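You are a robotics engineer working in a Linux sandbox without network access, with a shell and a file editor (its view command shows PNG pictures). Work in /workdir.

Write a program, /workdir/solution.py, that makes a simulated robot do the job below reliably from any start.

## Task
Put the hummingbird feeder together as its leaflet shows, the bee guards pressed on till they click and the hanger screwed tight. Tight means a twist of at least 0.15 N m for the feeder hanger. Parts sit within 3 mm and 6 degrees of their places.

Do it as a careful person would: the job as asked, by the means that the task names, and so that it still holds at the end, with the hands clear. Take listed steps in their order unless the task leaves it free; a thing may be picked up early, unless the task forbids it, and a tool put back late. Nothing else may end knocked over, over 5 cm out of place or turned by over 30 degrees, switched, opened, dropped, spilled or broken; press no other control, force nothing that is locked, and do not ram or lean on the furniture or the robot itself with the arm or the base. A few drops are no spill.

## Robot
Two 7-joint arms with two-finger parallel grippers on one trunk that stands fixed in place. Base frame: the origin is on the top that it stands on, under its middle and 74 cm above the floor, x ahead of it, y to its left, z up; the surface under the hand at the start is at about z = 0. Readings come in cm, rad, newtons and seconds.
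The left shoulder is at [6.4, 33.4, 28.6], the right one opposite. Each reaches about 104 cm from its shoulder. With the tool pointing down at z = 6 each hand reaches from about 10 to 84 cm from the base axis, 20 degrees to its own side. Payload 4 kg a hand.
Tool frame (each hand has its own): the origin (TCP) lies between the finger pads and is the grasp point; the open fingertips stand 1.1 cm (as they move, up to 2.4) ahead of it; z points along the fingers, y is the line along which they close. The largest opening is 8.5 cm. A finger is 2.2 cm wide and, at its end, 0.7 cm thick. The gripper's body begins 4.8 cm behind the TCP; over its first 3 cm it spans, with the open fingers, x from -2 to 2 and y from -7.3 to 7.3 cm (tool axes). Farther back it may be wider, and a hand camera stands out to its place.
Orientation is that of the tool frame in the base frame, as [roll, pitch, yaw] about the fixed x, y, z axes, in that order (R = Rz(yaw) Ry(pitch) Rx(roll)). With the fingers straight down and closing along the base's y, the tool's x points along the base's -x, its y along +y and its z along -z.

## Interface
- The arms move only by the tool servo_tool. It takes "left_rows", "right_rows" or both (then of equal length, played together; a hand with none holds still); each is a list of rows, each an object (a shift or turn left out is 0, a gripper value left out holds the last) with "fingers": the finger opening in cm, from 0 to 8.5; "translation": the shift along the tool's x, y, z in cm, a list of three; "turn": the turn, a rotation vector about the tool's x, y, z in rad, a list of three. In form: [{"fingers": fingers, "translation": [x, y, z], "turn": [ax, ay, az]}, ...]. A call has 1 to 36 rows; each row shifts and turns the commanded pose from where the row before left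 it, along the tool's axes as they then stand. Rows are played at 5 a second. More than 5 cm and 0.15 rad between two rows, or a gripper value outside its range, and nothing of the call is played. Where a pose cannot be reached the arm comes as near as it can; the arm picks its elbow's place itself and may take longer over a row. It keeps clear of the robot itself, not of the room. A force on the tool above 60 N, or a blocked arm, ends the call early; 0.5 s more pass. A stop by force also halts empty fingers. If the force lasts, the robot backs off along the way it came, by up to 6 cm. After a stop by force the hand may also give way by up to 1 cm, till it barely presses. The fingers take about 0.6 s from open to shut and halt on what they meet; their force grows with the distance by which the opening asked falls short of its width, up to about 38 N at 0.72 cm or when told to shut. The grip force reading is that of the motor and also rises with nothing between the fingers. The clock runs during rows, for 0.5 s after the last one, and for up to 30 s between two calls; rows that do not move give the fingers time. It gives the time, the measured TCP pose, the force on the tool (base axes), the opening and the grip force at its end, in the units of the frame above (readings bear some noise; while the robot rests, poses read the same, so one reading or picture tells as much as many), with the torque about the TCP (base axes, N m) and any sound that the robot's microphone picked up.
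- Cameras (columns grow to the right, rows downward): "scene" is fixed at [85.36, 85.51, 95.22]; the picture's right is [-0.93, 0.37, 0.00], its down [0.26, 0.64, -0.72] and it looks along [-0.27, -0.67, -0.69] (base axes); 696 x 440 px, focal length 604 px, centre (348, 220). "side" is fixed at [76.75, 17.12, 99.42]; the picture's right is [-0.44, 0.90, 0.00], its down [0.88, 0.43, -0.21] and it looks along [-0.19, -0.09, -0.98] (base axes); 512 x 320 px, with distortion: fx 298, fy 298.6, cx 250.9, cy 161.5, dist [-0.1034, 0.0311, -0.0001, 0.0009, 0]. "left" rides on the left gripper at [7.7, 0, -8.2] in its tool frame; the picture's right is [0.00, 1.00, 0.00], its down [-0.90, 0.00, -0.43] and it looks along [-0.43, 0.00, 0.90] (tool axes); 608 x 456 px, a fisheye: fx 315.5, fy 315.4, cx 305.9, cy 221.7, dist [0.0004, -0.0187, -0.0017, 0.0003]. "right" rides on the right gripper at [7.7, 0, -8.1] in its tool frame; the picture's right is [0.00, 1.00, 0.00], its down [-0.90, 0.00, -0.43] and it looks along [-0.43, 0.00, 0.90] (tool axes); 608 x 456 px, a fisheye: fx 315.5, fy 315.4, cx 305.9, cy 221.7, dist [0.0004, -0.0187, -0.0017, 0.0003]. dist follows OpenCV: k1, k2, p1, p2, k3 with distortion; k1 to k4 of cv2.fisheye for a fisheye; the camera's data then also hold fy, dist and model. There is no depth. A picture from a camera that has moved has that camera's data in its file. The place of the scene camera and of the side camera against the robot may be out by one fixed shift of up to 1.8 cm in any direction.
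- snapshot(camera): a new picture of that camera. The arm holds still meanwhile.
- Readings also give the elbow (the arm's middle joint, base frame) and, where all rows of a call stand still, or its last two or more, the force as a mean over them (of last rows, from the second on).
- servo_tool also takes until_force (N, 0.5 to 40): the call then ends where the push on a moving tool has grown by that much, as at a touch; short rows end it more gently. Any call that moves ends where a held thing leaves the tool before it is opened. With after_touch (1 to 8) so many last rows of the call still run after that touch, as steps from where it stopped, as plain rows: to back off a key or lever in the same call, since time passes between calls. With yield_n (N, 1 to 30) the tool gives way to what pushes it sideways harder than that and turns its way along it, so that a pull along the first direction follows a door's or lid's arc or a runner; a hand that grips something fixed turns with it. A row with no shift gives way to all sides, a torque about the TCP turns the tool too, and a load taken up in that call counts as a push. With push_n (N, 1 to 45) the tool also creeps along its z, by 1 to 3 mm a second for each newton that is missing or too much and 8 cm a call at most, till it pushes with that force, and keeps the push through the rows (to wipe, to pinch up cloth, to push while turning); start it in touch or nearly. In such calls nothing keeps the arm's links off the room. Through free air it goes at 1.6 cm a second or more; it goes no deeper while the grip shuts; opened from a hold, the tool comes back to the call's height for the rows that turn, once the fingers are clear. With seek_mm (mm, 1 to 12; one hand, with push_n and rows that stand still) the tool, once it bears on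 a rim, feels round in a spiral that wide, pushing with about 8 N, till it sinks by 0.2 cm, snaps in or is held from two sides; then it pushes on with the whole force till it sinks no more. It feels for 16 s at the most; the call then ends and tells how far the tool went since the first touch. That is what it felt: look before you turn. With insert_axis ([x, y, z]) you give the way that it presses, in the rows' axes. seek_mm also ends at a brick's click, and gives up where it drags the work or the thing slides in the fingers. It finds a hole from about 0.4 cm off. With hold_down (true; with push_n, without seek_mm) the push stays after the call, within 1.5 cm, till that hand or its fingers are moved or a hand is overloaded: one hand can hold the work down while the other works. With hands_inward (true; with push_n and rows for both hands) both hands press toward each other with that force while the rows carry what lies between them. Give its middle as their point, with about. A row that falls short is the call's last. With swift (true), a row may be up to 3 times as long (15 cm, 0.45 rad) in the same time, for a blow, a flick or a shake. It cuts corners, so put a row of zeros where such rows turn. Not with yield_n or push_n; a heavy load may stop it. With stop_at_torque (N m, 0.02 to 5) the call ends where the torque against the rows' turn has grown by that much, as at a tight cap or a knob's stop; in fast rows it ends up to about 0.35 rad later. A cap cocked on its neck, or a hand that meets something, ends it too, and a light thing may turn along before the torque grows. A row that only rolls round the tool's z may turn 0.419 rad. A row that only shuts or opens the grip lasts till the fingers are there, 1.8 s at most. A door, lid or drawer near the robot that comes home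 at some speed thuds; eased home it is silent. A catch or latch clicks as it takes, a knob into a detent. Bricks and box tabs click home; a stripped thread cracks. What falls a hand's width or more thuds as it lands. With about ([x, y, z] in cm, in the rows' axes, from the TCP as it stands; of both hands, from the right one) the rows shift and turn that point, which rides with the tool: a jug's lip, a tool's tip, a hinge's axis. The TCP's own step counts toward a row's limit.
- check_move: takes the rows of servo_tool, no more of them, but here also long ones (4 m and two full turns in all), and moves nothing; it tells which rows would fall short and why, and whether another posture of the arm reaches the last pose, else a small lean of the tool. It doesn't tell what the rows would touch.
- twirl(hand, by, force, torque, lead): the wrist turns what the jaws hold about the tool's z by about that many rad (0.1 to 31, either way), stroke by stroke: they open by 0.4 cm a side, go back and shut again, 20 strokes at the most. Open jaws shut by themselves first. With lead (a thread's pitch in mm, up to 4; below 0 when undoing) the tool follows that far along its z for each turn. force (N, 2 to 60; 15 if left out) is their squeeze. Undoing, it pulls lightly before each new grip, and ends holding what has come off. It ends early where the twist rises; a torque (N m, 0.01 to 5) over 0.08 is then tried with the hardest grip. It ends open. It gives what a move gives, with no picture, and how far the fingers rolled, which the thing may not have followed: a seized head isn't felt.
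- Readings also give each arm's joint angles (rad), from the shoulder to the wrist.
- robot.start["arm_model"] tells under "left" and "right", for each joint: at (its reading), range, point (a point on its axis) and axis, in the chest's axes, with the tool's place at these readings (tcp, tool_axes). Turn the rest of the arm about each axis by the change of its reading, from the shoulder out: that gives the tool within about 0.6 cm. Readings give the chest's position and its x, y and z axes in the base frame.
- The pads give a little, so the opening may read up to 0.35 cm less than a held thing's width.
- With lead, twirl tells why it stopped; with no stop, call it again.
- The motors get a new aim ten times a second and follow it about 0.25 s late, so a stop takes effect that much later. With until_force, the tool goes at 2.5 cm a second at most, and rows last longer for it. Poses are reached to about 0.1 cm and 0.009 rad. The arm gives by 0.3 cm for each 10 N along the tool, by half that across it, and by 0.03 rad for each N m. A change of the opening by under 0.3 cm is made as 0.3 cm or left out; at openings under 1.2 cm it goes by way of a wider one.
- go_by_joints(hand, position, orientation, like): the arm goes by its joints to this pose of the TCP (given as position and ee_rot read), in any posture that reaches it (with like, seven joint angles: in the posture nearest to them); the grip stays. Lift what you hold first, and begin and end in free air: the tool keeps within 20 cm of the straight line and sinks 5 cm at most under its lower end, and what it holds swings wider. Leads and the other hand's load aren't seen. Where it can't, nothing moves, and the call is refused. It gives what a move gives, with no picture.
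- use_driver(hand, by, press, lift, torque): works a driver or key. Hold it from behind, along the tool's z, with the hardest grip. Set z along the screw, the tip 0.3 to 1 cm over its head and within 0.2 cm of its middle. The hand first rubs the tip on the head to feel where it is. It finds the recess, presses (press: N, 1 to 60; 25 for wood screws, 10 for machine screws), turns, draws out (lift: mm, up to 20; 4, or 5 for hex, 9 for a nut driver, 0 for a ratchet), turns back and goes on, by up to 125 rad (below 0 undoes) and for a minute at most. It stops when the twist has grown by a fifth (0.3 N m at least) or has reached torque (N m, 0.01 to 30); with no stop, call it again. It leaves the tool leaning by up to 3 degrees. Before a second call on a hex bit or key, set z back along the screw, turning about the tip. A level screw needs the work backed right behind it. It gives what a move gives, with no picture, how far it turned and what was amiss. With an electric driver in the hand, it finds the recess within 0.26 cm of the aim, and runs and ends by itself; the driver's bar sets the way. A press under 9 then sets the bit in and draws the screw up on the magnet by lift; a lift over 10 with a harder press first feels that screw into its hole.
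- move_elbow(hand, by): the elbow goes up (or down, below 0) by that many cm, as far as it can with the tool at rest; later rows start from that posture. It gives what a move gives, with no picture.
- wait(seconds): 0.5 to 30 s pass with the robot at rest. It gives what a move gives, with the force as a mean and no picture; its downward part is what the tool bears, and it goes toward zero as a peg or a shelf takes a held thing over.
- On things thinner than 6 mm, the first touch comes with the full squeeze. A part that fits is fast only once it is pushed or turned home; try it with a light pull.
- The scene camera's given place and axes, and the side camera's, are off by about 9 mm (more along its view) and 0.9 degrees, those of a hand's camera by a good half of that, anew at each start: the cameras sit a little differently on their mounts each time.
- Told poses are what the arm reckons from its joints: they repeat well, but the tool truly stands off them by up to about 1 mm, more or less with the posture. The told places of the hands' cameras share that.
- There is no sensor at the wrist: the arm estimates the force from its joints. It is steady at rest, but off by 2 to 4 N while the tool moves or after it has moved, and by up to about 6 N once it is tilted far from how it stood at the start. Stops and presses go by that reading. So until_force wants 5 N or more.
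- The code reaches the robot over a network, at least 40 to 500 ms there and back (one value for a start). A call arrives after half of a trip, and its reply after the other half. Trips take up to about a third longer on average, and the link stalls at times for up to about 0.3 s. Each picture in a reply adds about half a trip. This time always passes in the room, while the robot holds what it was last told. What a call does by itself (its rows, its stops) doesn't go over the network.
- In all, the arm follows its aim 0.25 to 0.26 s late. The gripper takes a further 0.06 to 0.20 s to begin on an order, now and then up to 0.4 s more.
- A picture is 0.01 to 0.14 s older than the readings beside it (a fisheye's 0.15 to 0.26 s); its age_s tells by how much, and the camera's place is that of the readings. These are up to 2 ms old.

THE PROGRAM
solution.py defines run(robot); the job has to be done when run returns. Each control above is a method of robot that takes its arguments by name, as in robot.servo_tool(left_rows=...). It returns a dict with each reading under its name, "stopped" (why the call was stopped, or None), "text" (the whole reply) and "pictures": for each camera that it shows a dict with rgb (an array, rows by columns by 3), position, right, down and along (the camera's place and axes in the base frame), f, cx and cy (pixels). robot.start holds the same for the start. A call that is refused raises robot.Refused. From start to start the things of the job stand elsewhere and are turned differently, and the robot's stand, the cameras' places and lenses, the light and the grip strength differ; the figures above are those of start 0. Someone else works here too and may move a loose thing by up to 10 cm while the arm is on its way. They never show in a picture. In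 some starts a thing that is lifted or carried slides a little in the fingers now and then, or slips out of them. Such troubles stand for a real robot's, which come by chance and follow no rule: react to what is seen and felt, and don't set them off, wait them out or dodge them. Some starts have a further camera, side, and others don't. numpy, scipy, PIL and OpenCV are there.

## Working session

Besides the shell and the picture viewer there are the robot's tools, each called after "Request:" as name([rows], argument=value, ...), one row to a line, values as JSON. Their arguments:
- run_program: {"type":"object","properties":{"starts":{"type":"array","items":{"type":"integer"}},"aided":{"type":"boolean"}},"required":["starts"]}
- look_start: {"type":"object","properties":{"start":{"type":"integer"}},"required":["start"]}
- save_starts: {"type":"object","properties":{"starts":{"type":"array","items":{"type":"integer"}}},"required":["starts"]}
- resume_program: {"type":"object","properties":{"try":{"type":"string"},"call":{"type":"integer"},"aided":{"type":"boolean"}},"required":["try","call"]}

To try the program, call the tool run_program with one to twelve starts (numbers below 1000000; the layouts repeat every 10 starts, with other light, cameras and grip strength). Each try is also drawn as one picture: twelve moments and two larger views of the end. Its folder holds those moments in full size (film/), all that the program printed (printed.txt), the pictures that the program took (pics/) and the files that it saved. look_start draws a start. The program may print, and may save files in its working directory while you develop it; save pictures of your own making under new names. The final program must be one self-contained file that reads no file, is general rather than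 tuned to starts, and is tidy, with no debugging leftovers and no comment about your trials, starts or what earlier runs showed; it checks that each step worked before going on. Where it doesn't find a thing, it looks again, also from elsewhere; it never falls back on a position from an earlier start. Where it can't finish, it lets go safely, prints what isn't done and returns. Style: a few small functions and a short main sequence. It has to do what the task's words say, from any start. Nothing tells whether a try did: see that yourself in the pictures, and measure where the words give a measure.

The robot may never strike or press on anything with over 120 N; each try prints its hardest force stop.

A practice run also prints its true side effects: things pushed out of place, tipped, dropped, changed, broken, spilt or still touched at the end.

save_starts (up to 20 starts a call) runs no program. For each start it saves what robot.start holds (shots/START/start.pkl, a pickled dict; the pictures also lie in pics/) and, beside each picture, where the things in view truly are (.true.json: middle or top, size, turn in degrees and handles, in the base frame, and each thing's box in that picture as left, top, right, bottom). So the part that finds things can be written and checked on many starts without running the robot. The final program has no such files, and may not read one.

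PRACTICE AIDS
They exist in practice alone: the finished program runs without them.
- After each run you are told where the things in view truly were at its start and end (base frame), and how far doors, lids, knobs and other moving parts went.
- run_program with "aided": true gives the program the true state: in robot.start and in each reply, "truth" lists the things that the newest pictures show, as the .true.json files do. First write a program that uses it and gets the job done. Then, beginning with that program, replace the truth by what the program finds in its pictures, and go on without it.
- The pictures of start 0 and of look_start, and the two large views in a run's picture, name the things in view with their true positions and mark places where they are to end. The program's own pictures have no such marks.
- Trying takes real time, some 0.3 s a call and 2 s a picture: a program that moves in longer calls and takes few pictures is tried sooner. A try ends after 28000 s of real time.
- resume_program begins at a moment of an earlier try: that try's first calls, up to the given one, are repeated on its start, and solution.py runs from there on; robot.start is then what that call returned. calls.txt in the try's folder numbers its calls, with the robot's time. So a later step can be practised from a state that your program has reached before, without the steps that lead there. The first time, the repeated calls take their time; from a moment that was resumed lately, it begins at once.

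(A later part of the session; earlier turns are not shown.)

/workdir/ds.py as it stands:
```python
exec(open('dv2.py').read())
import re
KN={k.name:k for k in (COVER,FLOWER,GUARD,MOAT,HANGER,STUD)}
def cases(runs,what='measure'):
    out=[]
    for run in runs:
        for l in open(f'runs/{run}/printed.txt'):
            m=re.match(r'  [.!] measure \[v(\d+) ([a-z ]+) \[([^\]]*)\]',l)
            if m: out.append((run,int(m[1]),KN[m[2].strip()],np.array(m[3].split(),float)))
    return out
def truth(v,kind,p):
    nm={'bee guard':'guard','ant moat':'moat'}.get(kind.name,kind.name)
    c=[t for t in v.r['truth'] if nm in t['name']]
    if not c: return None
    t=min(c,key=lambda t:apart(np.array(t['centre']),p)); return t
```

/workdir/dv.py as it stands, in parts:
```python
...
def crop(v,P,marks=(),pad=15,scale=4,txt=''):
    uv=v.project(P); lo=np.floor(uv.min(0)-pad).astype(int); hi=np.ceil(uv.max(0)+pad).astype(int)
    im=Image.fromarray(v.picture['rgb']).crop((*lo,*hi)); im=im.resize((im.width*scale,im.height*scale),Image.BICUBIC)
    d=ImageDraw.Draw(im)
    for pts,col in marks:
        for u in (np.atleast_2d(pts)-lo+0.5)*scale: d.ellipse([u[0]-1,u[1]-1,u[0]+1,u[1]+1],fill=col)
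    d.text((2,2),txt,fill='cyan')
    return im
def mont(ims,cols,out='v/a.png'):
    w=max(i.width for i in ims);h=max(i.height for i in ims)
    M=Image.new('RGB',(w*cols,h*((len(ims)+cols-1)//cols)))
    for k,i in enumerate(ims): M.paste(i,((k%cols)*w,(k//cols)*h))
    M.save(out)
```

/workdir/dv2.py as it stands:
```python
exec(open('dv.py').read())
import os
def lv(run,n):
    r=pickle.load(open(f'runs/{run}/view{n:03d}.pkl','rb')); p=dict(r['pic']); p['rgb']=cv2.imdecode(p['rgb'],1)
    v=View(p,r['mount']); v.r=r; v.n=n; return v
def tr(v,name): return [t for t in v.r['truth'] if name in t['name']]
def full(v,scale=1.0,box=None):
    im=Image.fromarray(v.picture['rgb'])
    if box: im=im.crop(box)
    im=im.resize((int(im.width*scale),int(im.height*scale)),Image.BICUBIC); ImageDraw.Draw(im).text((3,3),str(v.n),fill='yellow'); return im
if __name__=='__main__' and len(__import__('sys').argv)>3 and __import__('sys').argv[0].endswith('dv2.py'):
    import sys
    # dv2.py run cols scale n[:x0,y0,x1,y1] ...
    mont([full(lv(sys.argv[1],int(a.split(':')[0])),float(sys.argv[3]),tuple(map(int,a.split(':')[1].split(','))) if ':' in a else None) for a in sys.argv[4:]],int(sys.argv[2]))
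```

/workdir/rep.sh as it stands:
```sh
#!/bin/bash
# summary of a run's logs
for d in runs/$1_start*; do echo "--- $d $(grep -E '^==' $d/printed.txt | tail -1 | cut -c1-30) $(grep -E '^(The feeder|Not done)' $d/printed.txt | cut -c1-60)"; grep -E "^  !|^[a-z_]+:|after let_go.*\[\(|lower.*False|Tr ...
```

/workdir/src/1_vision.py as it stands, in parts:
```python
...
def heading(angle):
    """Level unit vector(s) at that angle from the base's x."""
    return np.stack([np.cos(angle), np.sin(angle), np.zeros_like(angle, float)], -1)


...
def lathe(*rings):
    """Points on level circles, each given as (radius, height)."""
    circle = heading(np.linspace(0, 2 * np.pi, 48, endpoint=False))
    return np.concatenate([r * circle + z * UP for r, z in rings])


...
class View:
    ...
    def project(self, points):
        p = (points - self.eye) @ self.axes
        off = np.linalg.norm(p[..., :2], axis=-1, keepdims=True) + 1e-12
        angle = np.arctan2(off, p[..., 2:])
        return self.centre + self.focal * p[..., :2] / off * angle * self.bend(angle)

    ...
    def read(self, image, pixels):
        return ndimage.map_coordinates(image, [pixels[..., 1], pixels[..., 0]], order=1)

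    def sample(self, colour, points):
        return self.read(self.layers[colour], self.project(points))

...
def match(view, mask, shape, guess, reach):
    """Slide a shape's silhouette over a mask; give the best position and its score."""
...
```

Request:
run_program(starts=[17,18,19,15,10,21,22,23], aided=true)

```text
start 17: the program ran to its end; ended at 846 s after 624 calls; force stops 0; side effects: none; picture: runs/018_start17/film.png
truly, at the start (base frame, cm): nectar basin middle [45.5, -5.8, 3.4], turned 68.0 degrees; feeder cover middle [53.4, -28.8, 1.5], turned 87.0 degrees; feeder flower middle [65.9, 5.0, 0.5], turned 104.0 degrees; feeder flower middle [59.1, 17.9, 0.5], turned 122.0 degrees; feeder flower middle [57.4, 9.6, 0.5], turned 155.0 degrees; feeder flower middle [46.9, 14.5, 0.5], turned 127.0 degrees; ant moat middle [50.0, 31.0, 0.9], turned 80.0 degrees; bee guard middle [41.0, 9.5, 0.8], turned 94.0 degrees; bee guard middle [48.1, 6.6, 0.8], turned 88.0 degrees; bee guard middle [36.6, 9.9, 0.8], turned 88.0 degrees; bee guard middle [40.6, 17.3, 0.8], turned 93.0 degrees; feeder hanger middle [39.5, 21.9, 5.3], turned 78.0 degrees; feeder leaflet middle [20.1, 0.2, 13.3], turned 91.0 degrees
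truly, at the end (base frame, cm): nectar basin middle [45.4, -5.2, 3.4], turned 73.0 degrees; feeder cover middle [45.3, -5.2, 4.3], turned 91.0 degrees; feeder flower middle [41.7, -8.8, 4.5], turned 90.0 degrees; feeder flower middle [49.0, -8.8, 4.5], turned 91.0 degrees; feeder flower middle [41.6, -1.6, 4.5], turned 163.0 degrees; feeder flower middle [49.0, -1.5, 4.5], turned 163.0 degrees; ant moat middle [45.4, -5.3, 6.0], turned 83.0 degrees; bee guard middle [41.6, -1.5, 5.5], turned 99.0 degrees; bee guard middle [49.1, -8.8, 5.5], turned 93.0 degrees; bee guard middle [49.0, -1.4, 5.5], turned 68.0 degrees; bee guard middle [41.7, -8.9, 5.5], turned 99.0 degrees; feeder hanger middle [45.4, -5.2, 10.9], turned 81.0 degrees; feeder leaflet middle [20.1, 0.2, 13.3], turned 91.0 degrees; pulp cup middle [32.0, -56.2, 3.5], turned 90.0 degrees; juice cup middle [34.5, -66.8, 3.5], turned 90.0 degrees; juicer auger middle [15.5, -55.8, 3.5], turned 90.0 degrees
ked; the commanded pose is now the measured one 
  . twist [L 0.30 0.05 1.10] -> True yaw -1.72 [45.32 -5.16 15.87]
    > 837.6 l [45.32 -5.24 15.81] F [ 1.   0.7 -1.6] T [-0.1   0.42  0.14] w 3.61  
    > 838.8 l [45.34 -5.27 21.45] F [ 0.6  0.3 -1.2] T [-0.15  0.28  0.03] w 3.61  
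== 838.8 check_all [F]
  . inspect [L F] -> v124 [45.17 -5.17  2.8 ] spoke 0.5 share 1.00 TRUE [45.3, -5.2] z2.8 yaw 91.0 tilt 0
  . seated v124 bee guard True score 0.95 off 0.08  TRUE [49.0, -1.4] z4.7 yaw 68.0 tilt 0
  . seated v124 bee guard True score 0.90 off 0.09  TRUE [41.6, -1.5] z4.7 yaw 99.0 tilt 0
  . seated v124 bee guard True score 0.87 off 0.09  TRUE [41.7, -8.9] z4.7 yaw 99.0 tilt 0
  . seated v124 bee guard True score 0.95 off 0.00  TRUE [49.1, -8.8] z4.7 yaw 93.0 tilt 0
  . inspect [L F] -> v125 [45.17 -5.2   2.8 ] spoke 0.5 share 1.00 TRUE [45.3, -5.2] z2.8 yaw 91.0 tilt 0
  . seated v125 hanger True score 0.76 off 0.11  TRUE [45.4, -5.2] z5.6 yaw 81.0 tilt 0





























































































































































































































































































































































































































































































































































































































































































































































































































































































































































































































































































































































































































































































































































































































































































































































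The feeder is put together.

start 18: the program ran to its end; ended at 738 s after 592 calls; force stops 0; side effects: none; picture: runs/018_start18/film.png
truly, at the start (base frame, cm): nectar basin middle [47.8, -5.4, 3.4], turned 122.0 degrees; feeder cover middle [44.8, -29.9, 1.5], turned 106.0 degrees; feeder flower middle [55.8, 10.5, 0.5], turned 89.0 degrees; feeder flower middle [54.4, 17.9, 0.5], turned 115.0 degrees; feeder flower middle [47.8, 10.9, 0.5], turned 123.0 degrees; feeder flower middle [46.9, 19.5, 0.5], turned 132.0 degrees; ant moat middle [63.3, 16.2, 0.9], turned 66.0 degrees; bee guard middle [42.3, 13.1, 0.8], turned 115.0 degrees; bee guard middle [33.3, 14.3, 0.8], turned 64.0 degrees; bee guard middle [34.0, -1.1, 0.8], turned 97.0 degrees; bee guard middle [31.3, 20.0, 0.8], turned 66.0 degrees; feeder hanger middle [41.4, 26.8, 5.3], turned 123.0 degrees; feeder leaflet middle [19.6, -6.3, 13.3], turned 93.0 degrees
truly, at the end (base frame, cm): nectar basin middle [47.9, -5.7, 3.4], turned 111.0 degrees; feeder cover middle [47.9, -5.7, 4.3], turned 94.0 degrees; feeder flower middle [44.0, -2.3, 4.5], turned 95.0 degrees; feeder flower middle [51.9, -9.0, 4.5], turned 92.0 degrees; feeder flower middle [51.3, -1.7, 4.5], turned 93.0 degrees; feeder flower middle [44.6, -9.6, 4.5], turned 96.0 degrees; ant moat middle [47.8, -5.7, 6.0], turned 54.0 degrees; bee guard middle [51.3, -1.7, 5.5], turned 103.0 degrees; bee guard middle [51.9, -9.0, 5.5], turned 52.0 degrees; bee guard middle [44.0, -2.3, 5.5], turned 86.0 degrees; bee guard middle [44.6, -9.6, 5.5], turned 55.0 degrees; feeder hanger middle [47.9, -5.7, 10.9], turned 103.0 degrees; feeder leaflet middle [19.6, -6.3, 13.3], turned 93.0 degrees; pulp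 cup middle [32.0, -56.2, 3.5], turned 90.0 degrees; juice cup middle [34.5, -66.8, 3.5], turned 90.0 degrees; juicer auger middle [15.5, -55.8, 3.5], turned 90.0 degrees
ked; the commanded pose is now the measured one 
  . twist [L 0.30 0.05 1.10] -> True yaw -1.35 [47.82 -5.42 16.28]
    > 730.9 l [47.86 -5.41 16.28] F [ 1.5  1.5 -0.6] T [-0.19  0.22  0.1 ] w 3.6  
    > 731.8 l [47.88 -5.41 21.39] F [ 1.9  1.8 -2.6] T [-0.23  0.3   0.02] w 3.6  
== 731.8 check_all [F]
  . inspect [L F] -> v116 [47.94 -5.69  2.8 ] spoke 4.5 share 0.99 TRUE [47.9, -5.7] z2.8 yaw 94.0 tilt 0
  . seated v116 bee guard True score 0.99 off 0.08  TRUE [51.3, -1.7] z4.7 yaw 103.0 tilt 0
  . seated v116 bee guard True score 0.97 off 0.09  TRUE [44.0, -2.3] z4.7 yaw 86.0 tilt 0
  . seated v116 bee guard True score 0.94 off 0.09  TRUE [44.6, -9.6] z4.7 yaw 55.0 tilt 0
  . seated v116 bee guard True score 0.99 off 0.00  TRUE [51.9, -9.0] z4.7 yaw 52.0 tilt 0
  . inspect [L F] -> v117 [47.92 -5.69  2.8 ] spoke 4.5 share 0.99 TRUE [47.9, -5.7] z2.8 yaw 94.0 tilt 0
  . seated v117 hanger True score 0.75 off 0.30  TRUE [47.9, -5.7] z5.6 yaw 103.0 tilt 0










































































































































































































































































































































































































































































































































































































































































































































































































































































































































































































































































































































































































































































































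


















































































































































































































































The feeder is put together.

start 19: the program ran to its end; ended at 1074 s after 764 calls; force stops 0; side effects: none; picture: runs/018_start19/film.png
truly, at the start (base frame, cm): nectar basin middle [49.8, -5.3, 3.4], turned 98.0 degrees; feeder cover middle [53.3, -27.8, 1.5], turned 104.0 degrees; feeder flower middle [56.3, 11.2, 0.5], turned 81.0 degrees; feeder flower middle [64.8, 6.0, 0.5], turned 99.0 degrees; feeder flower middle [49.3, 9.7, 0.5], turned 129.0 degrees; feeder flower middle [47.6, 17.5, 0.5], turned 150.0 degrees; ant moat middle [50.9, 29.4, 0.9], turned 114.0 degrees; bee guard middle [43.0, 7.3, 0.8], turned 112.0 degrees; bee guard middle [42.9, 19.5, 0.8], turned 89.0 degrees; bee guard middle [36.5, 8.5, 0.8], turned 121.0 degrees; bee guard middle [37.6, 20.2, 0.8], turned 85.0 degrees; feeder hanger middle [29.0, 24.6, 5.3], turned 74.0 degrees; feeder leaflet middle [20.5, -3.6, 13.3], turned 82.0 degrees
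truly, at the end (base frame, cm): nectar basin middle [49.9, -5.3, 3.4], turned 98.0 degrees; feeder cover middle [49.9, -5.3, 4.3], turned 104.0 degrees; feeder flower middle [52.6, -0.8, 4.5], turned 106.0 degrees; feeder flower middle [45.4, -2.6, 4.5], turned 102.0 degrees; feeder flower middle [47.2, -9.8, 4.5], turned 105.0 degrees; feeder flower middle [54.4, -8.0, 4.5], turned 177.0 degrees; ant moat middle [50.9, 29.4, 0.9], turned 114.0 degrees; bee guard middle [43.4, 7.4, 0.8], turned 116.0 degrees; bee guard middle [43.2, 19.8, 0.8], turned 89.0 degrees; bee guard middle [36.5, 8.3, 0.8], turned 120.0 degrees; bee guard middle [52.6, -0.8, 5.6], turned 79.0 degrees; feeder hanger middle [29.0, 24.6, 5.3], turned 74.0 degrees; pulp cup middle [32.0, -56.2, 3.5], turned 90.0 degrees; feeder leaflet middle [20.5, -3.6, 13.3], turned 82.0 degrees; juice cup middle [34.5, -66.8, 3.5], turned 90.0 degrees; juicer auger middle [15.5, -55.8, 3.5], turned 90.0 degrees
0.00] share 0.99 TRUE [43.0, 19.7] z0.0 yaw 89.0 tilt 0
  . measure [v170 bee guard [43.15 19.79  0.  ]] -> [[43.19 19.8   0.  ] 0.00] share 0.76 TRUE [43.0, 19.8] z0.0 yaw 89.0 tilt 0
  . check_hold [L v170 0.35] -> None off [ 0.13 -0.    2.92] turn 0.00 w 1.44
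  . measure [v171 bee guard [43.46 -2.5   7.98]] -> [[43.44 -2.47  7.98] 0.00] share 0.89 TRUE [43.3, -2.5] z8.0 yaw 90.0 tilt 0
  . check_hold [L v171 0.20] -> None off [ 0.11 -0.02  2.92] turn 0.00 w 1.44
  . post_dot v171 [45.62 -2.56  5.8 ] None
put_all: the post's tip is not seen
    > 1011.7 l [43.14 19.91  2.92] F [-0.7 -0.3  3.9] T [ 0.14 -0.04 -0.03] w 1.44 stopped in row 25 (left hand): the force on the tool changed by as much as was asked; the commanded pose now l 
  . after let_go v172 []
  . inspect [L F] -> v173 [49.95 -5.19  2.8 ] spoke 14.0 share 0.75 TRUE [49.9, -5.3] z2.8 yaw 104.0 tilt 0
  . seated v173 bee guard True score 0.93 off 0.08  TRUE [52.6, -0.8] z4.9 yaw 79.0 tilt 0
  . seated v173 bee guard False score 0.00 off 1.00 
  . seated v173 bee guard False score 0.00 off 1.02 
  . seated v173 bee guard False score 0.00 off 0.86 
  . agree [[v174 v175 v176] flower 0.00] -> [] 
  . agree [[v174 v175 v176] bee guard 0.00] -> [[43.48  7.43  0.  ] [36.64  8.39  0.  ] [43.34 20.04  0.  ]] 
  . agree [[v174 v175 v176] ant moat 0.00] -> [[51.22 29.47  0.  ]] 
  . agree [[v174 v175 v176] hanger 0.00] -> [[29.31 24.64 -0.  ]] 
  . measure [v177 bee guard [43.11 19.96  0.  ]] -> [[43.18 19.95  0.  ] 0.00] share 0.78 TRUE [43.1, 19.9] z0.0 yaw 90.0 tilt 0
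  . best_grip [bee guard [43.18 19.95  0.  ] 0.00 [arr arr arr arr arr]] -> [0.00 0.00] 
  . measure [v178 bee guard [43.18 19.95  0.  ]] -> [[43.22 19.96  0.  ] 0.00] share 0.97 TRUE [43.1, 19.9] z0.0 yaw 90.0 tilt 0
  . measure [v179 bee guard [43.21 19.96  0.  ]] -> [[43.26 20.06  0.  ] 0.00] share 0.75 TRUE [43.1, 20.0] z0.0 yaw 90.0 tilt 0
  . check_hold [L v179 0.35] -> None off [-0.03 -0.03  2.88] turn 0.00 w 1.44
  . measure [v180 bee guard [43.47 -2.57  8.03]] -> [[43.47 -2.54  8.03] 0.00] share 0.78 TRUE [43.3, -2.6] z8.0 yaw 89.0 tilt 0
  . check_hold [L v180 0.20] -> None off [-0.04 -0.05  2.88] turn 0.00 w 1.44
  . post_dot v180 [45.68 -2.53  5.8 ] None
put_all: the post's tip is not seen
  . after let_go v181 []
Not done: bee guards on the posts; bee guard 1 pressed home; bee guard 2 pressed home; bee guard 3 pressed home; bee guard 4 pressed home; ant moat on the stud; hanger on the stud; hanger screwed tight; last check

start 15: the program ran to its end; ended at 964 s after 742 calls; force stops 0; side effects: none; picture: runs/018_start15/film.png
truly, at the start (base frame, cm): nectar basin middle [47.9, -4.2, 3.4], turned 61.0 degrees; feeder cover middle [45.6, -31.2, 1.5], turned 119.0 degrees; feeder flower middle [56.2, 10.0, 0.5], turned 83.0 degrees; feeder flower middle [58.6, 21.5, 0.5], turned 112.0 degrees; feeder flower middle [46.2, 10.8, 0.5], turned 128.0 degrees; feeder flower middle [46.0, 17.9, 0.5], turned 127.0 degrees; ant moat middle [48.5, 26.0, 0.9], turned 113.0 degrees; bee guard middle [40.1, 9.7, 0.8], turned 105.0 degrees; bee guard middle [37.8, 21.5, 0.8], turned 109.0 degrees; bee guard middle [33.5, 5.6, 0.8], turned 68.0 degrees; bee guard middle [32.4, 11.5, 0.8], turned 106.0 degrees; feeder hanger middle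 [40.8, 30.6, 5.3], turned 74.0 degrees; feeder leaflet middle [17.7, -0.8, 13.3], turned 96.0 degrees
truly, at the end (base frame, cm): nectar basin middle [47.9, -3.8, 3.4], turned 69.0 degrees; feeder cover middle [48.0, -3.8, 4.3], turned 121.0 degrees; feeder flower middle [49.3, 1.3, 4.5], turned 123.0 degrees; feeder flower middle [53.0, -5.0, 4.5], turned 120.0 degrees; feeder flower middle [43.0, -2.5, 4.5], turned 122.0 degrees; feeder flower middle [46.7, -8.8, 4.5], turned 122.0 degrees; ant moat middle [48.0, -3.8, 6.0], turned 122.0 degrees; bee guard middle [42.9, -2.5, 5.5], turned 113.0 degrees; bee guard middle [49.2, 1.3, 5.5], turned 117.0 degrees; bee guard middle [53.0, -5.0, 5.5], turned 76.0 degrees; bee guard middle [46.7, -8.8, 5.5], turned 115.0 degrees; feeder hanger middle [47.9, -3.8, 10.9], turned 71.0 degrees; feeder leaflet middle [17.7, -0.8, 13.3], turned 96.0 degrees; pulp cup middle [32.0, -56.2, 3.5], turned 90.0 degrees; juice cup middle [34.5, -66.8, 3.5], turned 90.0 degrees; juicer auger middle [15.5, -55.8, 3.5], turned 90.0 degrees
sked; the commanded pose is now the measured one 
  . twist [L 0.30 0.05 1.10] -> True yaw 1.24 [47.91 -3.75 16.18]
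    > 957.8 l [47.91 -3.75 16.18] F [ 1.1 -2.4 -0.5] T [0.38 0.16 0.14] w 3.59  
    > 958.7 l [47.9  -3.73 21.37] F [ 0.6 -2.  -1. ] T [0.34 0.09 0.17] w 3.59  
== 958.7 check_all [F]
  . inspect [L F] -> v151 [48.02 -3.79  2.8 ] spoke 31.0 share 0.99 TRUE [48.0, -3.8] z2.8 yaw 121.0 tilt 0
  . seated v151 bee guard True score 0.93 off 0.08  TRUE [49.2, 1.3] z4.7 yaw 117.0 tilt 0
  . seated v151 bee guard True score 0.71 off 0.17  TRUE [42.9, -2.5] z4.7 yaw 113.0 tilt 0
  . seated v151 bee guard True score 0.92 off 0.09  TRUE [46.7, -8.8] z4.7 yaw 115.0 tilt 0
  . seated v151 bee guard True score 0.95 off 0.08  TRUE [53.0, -5.0] z4.7 yaw 76.0 tilt 0
  . inspect [L F] -> v152 [48.02 -3.81  2.8 ] spoke 31.0 share 0.96 TRUE [48.0, -3.8] z2.8 yaw 121.0 tilt 0
  . seated v152 hanger True score 0.77 off 0.23  TRUE [47.9, -3.8] z5.6 yaw 71.0 tilt 0





























































































































































































































































































































































































































































































































































































































































































































































































































































































































































































































































































































































































































































































































































































































































































































































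The feeder is put together.

start 10: the program ran to its end; ended at 1015 s after 602 calls; force stops 0; side effects: none; picture: runs/018_start10/film.png
truly, at the start (base frame, cm): nectar basin middle [48.4, -3.8, 3.4], turned 78.0 degrees; feeder cover middle [52.0, -30.0, 1.5], turned 67.0 degrees; feeder flower middle [61.4, 9.2, 0.5], turned 98.0 degrees; feeder flower middle [54.7, 10.4, 0.5], turned 92.0 degrees; feeder flower middle [47.1, 9.4, 0.5], turned 144.0 degrees; feeder flower middle [48.3, 19.5, 0.5], turned 160.0 degrees; ant moat middle [57.2, 28.9, 0.9], turned 92.0 degrees; bee guard middle [37.3, 3.4, 0.8], turned 86.0 degrees; bee guard middle [39.9, 22.0, 0.8], turned 94.0 degrees; bee guard middle [35.8, 13.3, 0.8], turned 87.0 degrees; bee guard middle [39.1, 14.6, 0.8], turned 77.0 degrees; feeder hanger middle [40.1, 28.3, 5.3], turned 86.0 degrees; feeder leaflet middle [21.2, 2.6, 13.3], turned 96.0 degrees
truly, at the end (base frame, cm): nectar basin middle [48.5, -3.3, 3.4], turned 80.0 degrees; feeder cover middle [48.5, -3.2, 4.3], turned 70.0 degrees; feeder flower middle [43.9, -5.4, 4.5], turned 68.0 degrees; feeder flower middle [50.8, -7.9, 4.5], turned 70.0 degrees; feeder flower middle [46.3, 1.4, 4.5], turned 148.0 degrees; feeder flower middle [53.3, -1.0, 4.5], turned 142.0 degrees; ant moat middle [48.4, -3.3, 6.1], turned 98.0 degrees; bee guard middle [50.8, -7.9, 5.5], turned 87.0 degrees; bee guard middle [43.8, -5.4, 5.5], turned 97.0 degrees; bee guard middle [53.2, -1.0, 5.5], turned 89.0 degrees; bee guard middle [46.3, 1.5, 5.5], turned 80.0 degrees; feeder hanger middle [48.5, -3.3, 11.0], turned 14.0 degrees; feeder leaflet middle [21.2, 2.6, 13.3], turned 96.0 degrees; pulp cup middle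 [32.0, -56.2, 3.5], turned 90.0 degrees; juice cup middle [34.5, -66.8, 3.5], turned 90.0 degrees; juicer auger middle [15.5, -55.8, 3.5], turned 90.0 degrees
sked; the commanded pose is now the measured one 
  . twist [L 0.30 0.05 1.10] -> True yaw 0.24 [48.18 -3.26 16.29]
    > 1006.6 l [48.17 -3.26 16.29] F [2.4 0.8 2.1] T [-0.15  0.35 -0.04] w 3.59  
    > 1007.9 l [48.19 -3.18 21.38] F [2.  1.4 0.8] T [-0.2   0.2  -0.06] w 3.59  
== 1007.9 check_all [F]
  . inspect [L F] -> v115 [48.44 -3.16  2.8 ] spoke -19.5 share 0.97 TRUE [48.5, -3.2] z2.8 yaw 70.0 tilt 0
  . seated v115 bee guard True score 0.98 off 0.00  TRUE [53.2, -1.0] z4.7 yaw 89.0 tilt 0
  . seated v115 bee guard True score 0.96 off 0.09  TRUE [46.3, 1.5] z4.7 yaw 80.0 tilt 0
  . seated v115 bee guard True score 0.95 off 0.09  TRUE [43.8, -5.4] z4.7 yaw 97.0 tilt 0
  . seated v115 bee guard True score 0.97 off 0.00  TRUE [50.8, -7.9] z4.7 yaw 87.0 tilt 0
  . inspect [L F] -> v116 [48.44 -3.17  2.8 ] spoke -19.7 share 0.96 TRUE [48.5, -3.2] z2.8 yaw 70.0 tilt 0
  . seated v116 hanger True score 0.71 off 0.30  TRUE [48.5, -3.3] z5.7 yaw 14.0 tilt 0





















































































































































































































































































































































































































































































































































































































































































































































































































































































































































































































































































































































































































































































































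







































































































































































































































The feeder is put together.

start 21: the program ran to its end; ended at 936 s after 686 calls; force stops 0; side effects: none; picture: runs/018_start21/film.png
truly, at the start (base frame, cm): nectar basin middle [41.9, -7.2, 3.4], turned 82.0 degrees; feeder cover middle [45.3, -33.5, 1.5], turned 91.0 degrees; feeder flower middle [56.2, -1.2, 0.5], turned 89.0 degrees; feeder flower middle [59.0, 8.7, 0.5], turned 125.0 degrees; feeder flower middle [51.5, 8.4, 0.5], turned 107.0 degrees; feeder flower middle [45.4, 6.5, 0.5], turned 171.0 degrees; ant moat middle [46.2, 30.0, 0.9], turned 97.0 degrees; bee guard middle [34.3, 5.5, 0.8], turned 127.0 degrees; bee guard middle [48.4, 21.6, 0.8], turned 91.0 degrees; bee guard middle [39.2, 3.5, 0.8], turned 81.0 degrees; bee guard middle [35.9, 15.6, 0.8], turned 86.0 degrees; feeder hanger middle [36.9, 22.0, 5.3], turned 124.0 degrees; feeder leaflet middle [18.5, -3.2, 13.3], turned 94.0 degrees
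truly, at the end (base frame, cm): nectar basin middle [42.2, -7.3, 3.4], turned 69.0 degrees; feeder cover middle [42.2, -7.4, 4.3], turned 77.0 degrees; feeder flower middle [46.7, -4.6, 4.5], turned 79.0 degrees; feeder flower middle [45.1, -11.7, 4.5], turned 77.0 degrees; feeder flower middle [39.5, -3.0, 4.5], turned 76.0 degrees; feeder flower middle [37.9, -10.1, 4.5], turned 149.0 degrees; ant moat middle [42.2, -7.4, 6.0], turned 84.0 degrees; bee guard middle [39.5, -3.0, 5.5], turned 113.0 degrees; bee guard middle [45.0, -11.8, 5.5], turned 78.0 degrees; bee guard middle [37.9, -10.2, 5.5], turned 67.0 degrees; bee guard middle [46.6, -4.6, 5.5], turned 71.0 degrees; feeder hanger middle [42.2, -7.3, 10.9], turned 103.0 degrees; feeder leaflet middle [18.5, -3.2, 13.3], turned 94.0 degrees; pulp cup middle [32.0, -56.2, 3.5], turned 90.0 degrees; juice cup middle [34.5, -66.8, 3.5], turned 90.0 degrees; juicer auger middle [15.5, -55.8, 3.5], turned 90.0 degrees
he commanded pose is now the measured one 
  . twist [L 0.30 0.05 1.10] -> True yaw -1.34 [42.03 -7.   16.22]
    > 929.0 l [42.08 -7.02 16.23] F [ 0.3 -0.2 -0.8] T [-0.03 -0.02 -0.1 ] w 3.6  
    > 930.1 l [42.03 -6.97 21.39] F [-0.4 -0.2 -2.1] T [-0.01 -0.07 -0.11] w 3.6  
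== 930.1 check_all [F]
  . inspect [L F] -> v140 [42.13 -7.44  2.8 ] spoke -12.7 share 0.96 TRUE [42.2, -7.4] z2.8 yaw 77.0 tilt 0
  . seated v140 bee guard True score 0.94 off 0.08  TRUE [46.6, -4.6] z4.7 yaw 71.0 tilt 0
  . seated v140 bee guard True score 0.93 off 0.09  TRUE [39.5, -3.0] z4.7 yaw 113.0 tilt 0
  . seated v140 bee guard True score 0.91 off 0.12  TRUE [37.9, -10.2] z4.7 yaw 67.0 tilt 0
  . seated v140 bee guard True score 0.96 off 0.00  TRUE [45.0, -11.8] z4.7 yaw 78.0 tilt 0
  . inspect [L F] -> v141 [42.14 -7.44  2.8 ] spoke -12.7 share 0.94 TRUE [42.2, -7.4] z2.8 yaw 77.0 tilt 0
  . seated v141 hanger True score 0.75 off 0.17  TRUE [42.2, -7.3] z5.6 yaw 103.0 tilt 0





























































































































































































































































































































































































































































































































































































































































































































































































































































































































































































































































































































































































































































































































































































































































































































































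The feeder is put together.

start 22: the program ran to its end; ended at 1126 s after 726 calls; force stops 0; side effects: none; picture: runs/018_start22/film.png
truly, at the start (base frame, cm): nectar basin middle [45.4, -2.8, 3.4], turned 98.0 degrees; feeder cover middle [43.0, -29.5, 1.5], turned 79.0 degrees; feeder flower middle [61.0, 1.0, 0.5], turned 63.0 degrees; feeder flower middle [58.5, 12.7, 0.5], turned 137.0 degrees; feeder flower middle [50.7, 10.9, 0.5], turned 113.0 degrees; feeder flower middle [47.3, 17.8, 0.5], turned 154.0 degrees; ant moat middle [59.1, 26.4, 0.9], turned 81.0 degrees; bee guard middle [44.9, 8.5, 0.8], turned 119.0 degrees; bee guard middle [41.0, 16.0, 0.8], turned 112.0 degrees; bee guard middle [37.7, 12.2, 0.8], turned 95.0 degrees; bee guard middle [35.2, 20.0, 0.8], turned 109.0 degrees; feeder hanger middle [42.8, 30.3, 5.3], turned 112.0 degrees; pulp cup middle [32.0, -56.2, 3.5], turned 90.0 degrees; feeder leaflet middle [22.3, 6.5, 13.3], turned 90.0 degrees; juice cup middle [34.5, -66.8, 3.5], turned 90.0 degrees
truly, at the end (base frame, cm): nectar basin middle [45.4, -2.7, 3.4], turned 98.0 degrees; feeder cover middle [45.5, -2.8, 4.3], turned 78.0 degrees; feeder flower middle [42.6, 1.6, 4.5], turned 78.0 degrees; feeder flower middle [48.3, -7.1, 4.5], turned 149.0 degrees; feeder flower middle [41.1, -5.5, 4.5], turned 77.0 degrees; feeder flower middle [49.9, 0.1, 4.5], turned 150.0 degrees; ant moat middle [59.1, 26.4, 0.9], turned 81.0 degrees; bee guard middle [44.8, 8.5, 0.8], turned 118.0 degrees; bee guard middle [40.9, 15.6, 0.8], turned 107.0 degrees; bee guard middle [37.5, 12.2, 0.8], turned 96.0 degrees; bee guard middle [35.2, 20.0, 0.8], turned 109.0 degrees; feeder hanger middle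 [42.8, 30.3, 5.3], turned 112.0 degrees; feeder leaflet middle [22.3, 6.5, 13.3], turned 90.0 degrees; pulp cup middle [32.0, -56.2, 3.5], turned 90.0 degrees; juice cup middle [34.5, -66.8, 3.5], turned 90.0 degrees; juicer auger middle [15.5, -55.8, 3.5], turned 90.0 degrees
.00] share 0.67 TRUE [37.6, 12.2] z0.0 yaw 95.0 tilt 0
  . best_grip [bee guard [37.53 12.17  0.  ] 0.00 [arr arr arr arr arr arr]] -> [-0.20 0.00] 
  . measure [v161 bee guard [37.53 12.17  0.  ]] -> [[37.52 12.13  0.  ] 0.00] share 0.97 TRUE [37.6, 12.2] z0.0 yaw 95.0 tilt 0
  . measure [v162 bee guard [37.52 12.13  0.  ]] -> [[37.49 12.03  0.  ] 0.00] share 0.86 TRUE [37.6, 12.1] z0.0 yaw 95.0 tilt 0
  . check_hold [L v162 0.35] -> None off [0.03 0.09 2.83] turn 0.20 w 1.36
  . measure [v163 bee guard [47.77  0.38  8.08]] -> [[47.78  0.37  8.08] 0.00] share 0.82 TRUE [47.9, 0.5] z8.1 yaw 95.0 tilt 0
  . check_hold [L v163 0.20] -> None off [0.04 0.1  2.83] turn 0.20 w 1.41
  . post_dot v163 [49.61 -0.03  5.8 ] None
put_all: the post's tip is not seen
  . after let_go v164 []
  . inspect [L F] -> v165 [45.33 -2.76  2.8 ] spoke -12.5 share 0.96 TRUE [45.5, -2.8] z2.8 yaw 78.0 tilt 0
  . seated v165 bee guard False score 0.00 off 0.86 
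  . seated v165 bee guard False score 0.00 off 0.95 
  . seated v165 bee guard False score 0.00 off 1.02 
  . seated v165 bee guard False score 0.00 off 0.89 
  . agree [[v166 v167 v168] flower 0.00] -> [] 
  . agree [[v166 v167 v168] bee guard 0.00] -> [[44.75  8.59  0.  ] [40.77 15.69  0.  ] [35.13 20.23  0.  ] [37.5  12.24  0.  ]] 
  . agree [[v166 v167 v168] ant moat 0.00] -> [[59.12 26.5   0.  ]] 
  . agree [[v166 v167 v168] hanger 0.00] -> [[42.75 30.71 -0.  ]] 
  . measure [v169 bee guard [37.5  12.17  0.  ]] -> [[37.52 12.16  0.  ] 0.00] share 0.68 TRUE [37.6, 12.2] z0.0 yaw 95.0 tilt 0
  . best_grip [bee guard [37.52 12.16  0.  ] 0.00 [arr arr arr arr arr arr]] -> [-0.20 0.00] 
  . measure [v170 bee guard [37.52 12.16  0.  ]] -> [[37.52 12.12  0.  ] 0.00] share 0.99 TRUE [37.6, 12.2] z0.0 yaw 95.0 tilt 0
  . measure [v171 bee guard [37.52 12.12  0.  ]] -> [[37.47 12.    0.  ] 0.00] share 0.81 TRUE [37.6, 12.1] z0.0 yaw 95.0 tilt 0
  . check_hold [L v171 0.35] -> None off [0.03 0.12 2.85] turn 0.20 w 1.41
  . measure [v172 bee guard [47.76  0.43  8.05]] -> [[47.81  0.45  8.05] 0.00] share 0.74 TRUE [47.9, 0.5] z8.0 yaw 95.0 tilt 0
  . check_hold [L v172 0.20] -> None off [0.07 0.09 2.85] turn 0.20 w 1.41
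  . post_dot v172 [49.64 -0.02  5.8 ] None
put_all: the post's tip is not seen
  . after let_go v173 []
Not done: bee guards on the posts; bee guard 1 pressed home; bee guard 2 pressed home; bee guard 3 pressed home; bee guard 4 pressed home; ant moat on the stud; hanger on the stud; hanger screwed tight; last check

start 23: the program ran to its end; ended at 1162 s after 693 calls; force stops 0; side effects: none; picture: runs/018_start23/film.png
truly, at the start (base frame, cm): nectar basin middle [46.9, -4.2, 3.4], turned 98.0 degrees; feeder cover middle [50.9, -29.6, 1.5], turned 99.0 degrees; feeder flower middle [59.1, 5.9, 0.5], turned 99.0 degrees; feeder flower middle [64.8, 12.3, 0.5], turned 110.0 degrees; feeder flower middle [48.2, 9.6, 0.5], turned 134.0 degrees; feeder flower middle [54.9, 13.0, 0.5], turned 121.0 degrees; ant moat middle [48.7, 25.1, 0.9], turned 123.0 degrees; bee guard middle [53.3, 7.3, 0.8], turned 70.0 degrees; bee guard middle [40.5, 14.9, 0.8], turned 109.0 degrees; bee guard middle [35.4, 14.1, 0.8], turned 123.0 degrees; bee guard middle [35.5, 6.7, 0.8], turned 73.0 degrees; feeder hanger middle [34.7, 27.6, 5.3], turned 90.0 degrees; feeder leaflet middle [21.3, -2.1, 13.3], turned 91.0 degrees
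truly, at the end (base frame, cm): nectar basin middle [46.7, -4.4, 3.4], turned 95.0 degrees; feeder cover middle [46.6, -4.3, 4.3], turned 96.0 degrees; feeder flower middle [50.7, -7.6, 4.5], turned 97.0 degrees; feeder flower middle [42.6, -1.1, 4.5], turned 95.0 degrees; feeder flower middle [49.9, -0.2, 4.5], turned 97.0 degrees; feeder flower middle [43.4, -8.4, 4.5], turned 95.0 degrees; ant moat middle [46.6, -4.3, 6.0], turned 120.0 degrees; bee guard middle [43.4, -8.4, 5.5], turned 68.0 degrees; bee guard middle [49.9, -0.3, 5.5], turned 105.0 degrees; bee guard middle [42.6, -1.1, 5.5], turned 119.0 degrees; bee guard middle [50.7, -7.6, 5.5], turned 69.0 degrees; feeder hanger middle [46.7, -4.4, 10.9], turned 75.0 degrees; feeder leaflet middle [21.3, -2.1, 13.3], turned 91.0 degrees; pulp cup middle [32.0, -56.2, 3.5], turned 90.0 degrees; juice cup middle [34.5, -66.8, 3.5], turned 90.0 degrees; juicer auger middle [15.5, -55.8, 3.5], turned 90.0 degrees
 the commanded pose is now the measured one 
  . twist [L 0.30 0.05 1.10] -> True yaw 1.30 [46.71 -4.08 16.29]
    > 1151.0 l [46.8  -4.13 16.28] F [-0.1 -1.2  1.2] T [ 0.2   0.07 -0.04] w 3.59  
    > 1153.1 l [46.74 -4.1  21.31] F [ 1.1  1.1 -1.3] T [ 0.11  0.29 -0.1 ] w 3.59  
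== 1153.1 check_all [F]
  . inspect [L F] -> v140 [46.67 -4.33  2.8 ] spoke 6.2 share 0.97 TRUE [46.6, -4.3] z2.8 yaw 96.0 tilt 0
  . seated v140 bee guard True score 0.90 off 0.08  TRUE [49.9, -0.3] z4.7 yaw 105.0 tilt 0
  . seated v140 bee guard True score 0.88 off 0.19  TRUE [42.6, -1.1] z4.7 yaw 119.0 tilt 0
  . seated v140 bee guard True score 0.91 off 0.09  TRUE [43.4, -8.4] z4.7 yaw 68.0 tilt 0
  . seated v140 bee guard True score 0.93 off 0.00  TRUE [50.7, -7.6] z4.7 yaw 69.0 tilt 0
  . inspect [L F] -> v141 [46.65 -4.33  2.8 ] spoke 6.2 share 1.00 TRUE [46.6, -4.3] z2.8 yaw 96.0 tilt 0
  . seated v141 hanger True score 0.75 off 0.24  TRUE [46.7, -4.4] z5.6 yaw 75.0 tilt 0





























































































































































































































































































































































































































































































































































































































































































































































































































































































































































































































































































































































































































































































































































































































































































































































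The feeder is put together.
```

```bash
cd /workdir; ./rep.sh 018 100 | uniq -c | cut -c5-; for s in 10 15 17 18 21 23; do echo "--- $s"; grep -E "twist" runs/018_start$s/printed.txt | awk '{printf "%s%s:%s ", ($5=="0.30"?"F":"s"),($8=="True"?"!":""),$10} END {print ""}'; done
```

```text
  1 --- runs/018_start10 == 1007.9 check_all [F] The feeder is put together.
  1   . seated v26 flower False score 0.00 off 0.76 
  1   . seated v26 flower False score 0.00 off 0.30 
  1   . seated v26 flower False score 0.00 off 0.34 
  1   . seated v26 flower False score 0.00 off 0.64 
  1   . seated v34 flower False score 0.00 off 0.88 
  1   . seated v34 flower False score 0.00 off 0.21 
  1   . seated v34 flower False score 0.00 off 0.29 
  1   . seated v42 flower False score 0.00 off 0.72 
  1   . seated v42 flower False score 0.00 off 0.30 
  1   . seated v50 flower False score 0.00 off 0.46 
  1 --- runs/018_start15 == 958.7 check_all [F] The feeder is put together.
  1   . seated v26 flower False score 0.00 off 0.81 
  1   . seated v26 flower False score 0.00 off 0.74 
  1   . seated v26 flower False score 0.00 off 0.68 
  1   . seated v26 flower False score 0.00 off 0.56 
  1   . seated v34 flower False score 0.00 off 0.70 
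  1   . seated v34 flower False score 0.00 off 0.81 
  1   . seated v34 flower False score 0.00 off 0.46 
  1   . seated v42 flower False score 0.00 off 0.86 
  1   . seated v42 flower False score 0.00 off 0.65 
  1   . seated v50 flower False score 0.00 off 0.40 
  4 put_all: the post's tip is not seen
  1 --- runs/018_start17 == 838.8 check_all [F] The feeder is put together.
  1   . seated v26 flower False score 0.00 off 0.54 
  1   . seated v26 flower False score 0.00 off 0.29 
  1   . seated v26 flower False score 0.00 off 0.53 
  1   . seated v26 flower False score 0.00 off 0.57 
  1   . seated v34 flower False score 0.00 off 0.47 
  1   . seated v34 flower False score 0.00 off 0.35 
  1   . seated v34 flower False score 0.00 off 0.16 
  1   . seated v42 flower False score 0.00 off 0.86 
  1   . seated v42 flower False score 0.00 off 0.54 
  1   . seated v50 flower False score 0.00 off 0.08 
  1 put_all: the post's tip is not seen
  1 --- runs/018_start18 == 731.8 check_all [F] The feeder is put together.
  1   . seated v26 flower False score 0.00 off 0.90 
  1   . seated v26 flower False score 0.00 off 0.52 
  1   . seated v26 flower False score 0.00 off 0.74 
  1   . seated v26 flower False score 0.00 off 0.70 
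  1   . seated v34 flower False score 0.00 off 0.34 
  1   . seated v34 flower False score 0.00 off 0.35 
  1   . seated v34 flower False score 0.00 off 0.76 
  2   . seated v42 flower False score 0.00 off 0.54 
  1   . seated v50 flower False score 0.00 off 0.22 
  1   . lower [L [48.13 -5.39  6.8 ]] -> False [48.15 -5.41  6.77]
  1 --- runs/018_start19 == 368.4 put_all [F bee guard] Not done: bee guards on the posts; bee guard 1 pressed home;
  1   . seated v26 flower False score 0.00 off 0.65 
  1   . seated v26 flower False score 0.00 off 0.78 
  1   . seated v26 flower False score 0.00 off 0.71 
  1   . seated v26 flower False score 0.00 off 0.49 
  1   . seated v34 flower False score 0.00 off 0.40 
  1   . seated v34 flower False score 0.00 off 0.70 
  1   . seated v34 flower False score 0.00 off 0.56 
  1   ! measure [v39 flower [49.39  9.76 -0.  ]] the flower is not where it was
  1 put_all: the flower is not where it was
  1   . seated v41 flower False score 0.00 off 0.74 
  1   . seated v41 flower False score 0.00 off 0.33 
  1   . seated v41 flower False score 0.00 off 0.55 
  1   . seated v49 flower False score 0.00 off 0.58 
  1   . seated v49 flower False score 0.00 off 0.49 
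  1   . seated v57 flower False score 0.00 off 0.47 
  8 put_all: the post's tip is not seen
  1 put_all: the feeder is not where it was
  3 put_all: the post's tip is not seen
  1 --- runs/018_start21 == 930.1 check_all [F] The feeder is put together.
  1   . seated v26 flower False score 0.00 off 0.49 
  1   . seated v26 flower False score 0.00 off 0.83 
  1   . seated v26 flower False score 0.00 off 0.55 
  1   . seated v26 flower False score 0.00 off 0.24 
  1   . seated v34 flower False score 0.00 off 0.64 
  1   . seated v34 flower False score 0.00 off 0.41 
  1   . seated v34 flower False score 0.00 off 0.40 
  1   ! measure [v39 flower [51.47  8.31 -0.  ]] the flower is not where it was
  1 put_all: the flower is not where it was
  1   . seated v41 flower False score 0.00 off 0.63 
  1   . seated v41 flower False score 0.00 off 0.35 
  1   . seated v41 flower False score 0.00 off 0.57 
  1   . seated v49 flower False score 0.00 off 0.45 
  1   . seated v49 flower False score 0.00 off 0.48 
  1   . seated v57 flower False score 0.00 off 0.48 
  2 put_all: the post's tip is not seen
  1 --- runs/018_start22 == 405.7 put_all [F bee guard] Not done: bee guards on the posts; bee guard 1 pressed home;
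  1   . seated v26 flower False score 0.00 off 0.75 
  1   . seated v26 flower False score 0.00 off 0.37 
  1   . seated v26 flower False score 0.00 off 0.83 
  1   . seated v26 flower False score 0.00 off 0.57 
  1   . seated v34 flower False score 0.00 off 0.71 
  1   . seated v34 flower False score 0.00 off 0.82 
  1   . seated v34 flower False score 0.00 off 0.93 
  1   . seated v42 flower False score 0.00 off 0.53 
  1   . seated v42 flower False score 0.00 off 0.60 
  1   ! measure [v47 flower [58.39 12.69 -0.  ]] the flower is not where it was
  1 put_all: the flower is not where it was
  1   . seated v49 flower False score 0.00 off 1.02 
  1   . seated v49 flower False score 0.00 off 0.49 
  1   . seated v57 flower False score 0.00 off 0.57 
 12 put_all: the post's tip is not seen
  1 --- runs/018_start23 == 1153.1 check_all [F] The feeder is put together.
  1   . seated v26 flower False score 0.00 off 0.41 
  1   . seated v26 flower False score 0.00 off 0.30 
  1   . seated v26 flower False score 0.00 off 0.71 
  1   . seated v26 flower False score 0.00 off 0.68 
  1   . seated v34 flower False score 0.00 off 0.64 
  1   . seated v34 flower False score 0.00 off 0.59 
  1   . seated v34 flower False score 0.00 off 0.51 
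  1   ! measure [v39 flower [54.96 12.95 -0.  ]] the flower is not where it was
  1 put_all: the flower is not where it was
  2   . seated v41 flower False score 0.00 off 0.55 
  1   . seated v41 flower False score 0.00 off 0.52 
  1   ! check_hold [L v48 0.20] the flower has shifted in the fingers
  1 put_all: the flower has shifted in the fingers
  1   . seated v50 flower False score 0.00 off 0.36 
  1   . seated v50 flower False score 0.00 off 0.71 
  1   . seated v50 flower False score 0.00 off 0.47 
  1   . seated v58 flower False score 0.00 off 0.72 
  1   . seated v58 flower False score 0.00 off 0.70 
  1   . seated v66 flower False score 0.00 off 0.41 
  1   ! measure [v73 flower [47.69 -9.29  7.99]] the flower is not where it was
  1   ! check_hold [L v73 0.20] the flower is not where it was
  1 put_all: the flower is not where it was
  1   . seated v75 flower False score 0.00 off 0.18 
--- 10
F:-1.60 F!:1.34 s:1.04 F:-1.59 F!:1.22 s!:1.14 s!:1.09 s:0.79 F!:-0.60 s:-0.90 F!:-1.53 s:-1.82 F:-1.60 F!:1.37 s!:1.07 s:0.77 F!:0.48 s!:0.42 s!:0.34 s!:0.24 
--- 15
F!:0.61 s:0.32 F:-1.60 F:-1.61 F:-1.59 F:-1.60 F:-1.60 F:-1.60 F!:1.29 s!:1.26 s!:1.25 s!:1.24 
--- 17
F:-1.60 F:-1.59 F:-1.60 F!:0.26 s:-0.03 F:-1.60 F!:-0.00 s:-0.30 F:-1.60 F!:1.16 s:0.86 F!:-1.59 s!:-1.66 s!:-1.71 s!:-1.72 
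--- 18
F:-1.60 F:-1.60 F:-1.60 F:-1.59 F:-1.60 F:-1.59 F!:-1.29 s!:-1.30 s!:-1.31 s!:-1.35 
--- 21
F:-1.60 F:-1.60 F:-1.59 F:-1.60 F:-1.60 F:-1.60 F!:-1.31 s!:-1.32 s!:-1.33 s!:-1.34 
--- 23
F:-1.61 F:-1.60 F:-1.61 F!:0.78 s!:0.69 s:0.40 F:-1.59 F:-1.60 F:-1.60 F!:1.35 s!:1.32 s!:1.32 s!:1.30 
```

```bash
cd /workdir && sed -n '/^== .* tighten/,/^== .* check_all/p' runs/018_start10/printed.txt | cut -c1-125 | tail -32
```

```text
    > 970.0 l [48.43 -3.5  16.26] F [ 1.7  0.4 15. ] T [0.07 0.33 0.04] w 0.39  
    > 972.1 l [48.47 -3.45 16.28] F [ 1.1 -0.5  1.3] T [0.01 0.05 0.01] w 0.39  
  . twist [L 2.91 0.30 1.10] -> False yaw -1.60 [48.47 -3.45 16.28]
    > 974.5 l [48.47 -3.44 16.33] F [1.3 1.  0. ] T [-0.15  0.09  0.08] w 3.59  
    > 978.1 l [48.52 -3.46 16.34] F [0.6 0.  0.8] T [0.   0.03 0.01] w 3.59  
    > 979.3 l [48.47 -3.57 16.38] F [ 0.3 -0.5  0.1] T [-0.03  0.1  -0.15] w 3.59  
    > 980.9 l [48.44 -3.56 16.35] F [ 0.2 -0.6  0.5] T [ 0.05  0.22 -0.13] w 0.39  
    > 982.2 l [48.43 -3.53 16.34] F [ 2.  -3.3 17.5] T [ 0.35  0.51 -0.1 ] w 0.39  
    > 983.6 l [48.43 -3.5  16.37] F [1.9 0.9 1.2] T [ 0.17  0.24 -0.1 ] w 0.39 stopped in row 2 (left hand): the torque grew 
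  . twist [L 3.14 0.30 1.10] -> True yaw 1.37 [48.43 -3.5  16.37]
    > 985.1 l [48.44 -3.48 16.35] F [ 5.3 -1.1 17.7] T [ 0.39  0.42 -0.02] w 0.39  
    > 988.4 l [48.31 -3.48 16.33] F [0.7 0.5 1.9] T [0.09 0.4  0.24] w 0.39 stopped in row 6 (left hand): the torque grew by 
  . twist [L 0.30 0.05 1.10] -> True yaw 1.07 [48.31 -3.48 16.33]
    > 989.7 l [48.31 -3.45 16.32] F [ 2.1 -2.1 17. ] T [0.23 0.59 0.3 ] w 0.39  
    > 991.9 l [48.27 -3.43 16.32] F [-1.5 -0.1 19.1] T [0.19 0.11 0.06] w 0.39  
    > 993.4 l [48.36 -3.44 16.33] F [ 0.3 -0.7  2.2] T [ 0.22  0.1  -0.01] w 0.39  
  . twist [L 0.30 0.05 1.10] -> False yaw 0.77 [48.36 -3.44 16.33]
    > 994.8 l [48.34 -3.42 16.32] F [ 1.  -2.  18.3] T [ 0.38  0.24 -0.03] w 0.39  
    > 996.2 l [48.34 -3.37 16.32] F [2.3 0.8 1.1] T [-0.08  0.31  0.03] w 0.39 stopped in row 3 (left hand): the torque grew 
  . twist [L 2.37 0.30 1.10] -> True yaw 0.48 [48.34 -3.37 16.32]
    > 997.6 l [48.32 -3.39 16.3 ] F [ 2.7  1.  17.2] T [0.05 0.43 0.06] w 0.39  
    > 999.1 l [48.27 -3.36 16.32] F [1.3 0.9 2.1] T [ 0.2   0.32 -0.06] w 0.39 stopped in row 3 (left hand): the torque grew 
  . twist [L 0.30 0.05 1.10] -> True yaw 0.42 [48.27 -3.36 16.32]
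    > 1000.4 l [48.25 -3.34 16.31] F [ 1.7 -1.6 18.2] T [ 0.39  0.37 -0.03] w 0.39  
    > 1001.9 l [48.23 -3.33 16.31] F [ 0.4 -0.1  2.9] T [ 0.31  0.09 -0.01] w 0.39 stopped in row 3 (left hand): the torque g
  . twist [L 0.30 0.05 1.10] -> True yaw 0.34 [48.23 -3.33 16.31]
    > 1003.4 l [48.22 -3.29 16.29] F [ 2.  -2.4 17.5] T [ 0.51  0.44 -0.04] w 0.39  
    > 1005.0 l [48.18 -3.26 16.29] F [1.3 0.1 2. ] T [0.25 0.26 0.01] w 0.39 stopped in row 3 (left hand): the torque grew by
  . twist [L 0.30 0.05 1.10] -> True yaw 0.24 [48.18 -3.26 16.29]
    > 1006.6 l [48.17 -3.26 16.29] F [2.4 0.8 2.1] T [-0.15  0.35 -0.04] w 3.59  
    > 1007.9 l [48.19 -3.18 21.38] F [2.  1.4 0.8] T [-0.2   0.2  -0.06] w 3.59  
== 1007.9 check_all [F]
```

```bash
cd /workdir && sed -i 's/|lower\.\*False/|^  \\. lower.*False/' rep.sh && cat > t29.py <<'E'
exec(open('ds.py').read())
ims=[]
for s in (15,17,19,21,22,18):
    run=f'018_start{s}'; L=[re.match(r'  \. post_dot v(\d+) \[([^\]]*)\] (.*)',l) for l in open(f'runs/{run}/printed.txt')]; L=[m for m in L if m]
    bad=[m for m in L if m[3]=='None'][:1]; good=[m for m in L if m[3]!='None']
    for m in (bad or good[-2:-1])+good[-1:]:
        v=lv(run,int(m[1])); tip=np.array(m[2].split(),float)
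        grid=np.arange(-.35,.351,.015); pts=tip+np.stack(np.meshgrid(grid,grid,[0.0]),-1); ar=heading(np.arange(12)*np.pi/6)
        d=ndimage.gaussian_filter(np.sort(v.sample('red',pts+.21*ar))[...,:6].mean(-1)-v.sample('red',pts+.04*ar).mean(-1),2)
        i,j=np.unravel_index(d.argmax(),d.shape)
        ims.append(crop(v,tip+lathe((0.6,0)),[(v.project(tip),'cyan'),(v.project(pts[i,j,0]),'lime')],pad=3,scale=7,txt=f'{s} {m[1]} {d.max():.1f} {m[3]}'))
mont(ims,6)
E
python3 t29.py
```

```text
(no output)
```

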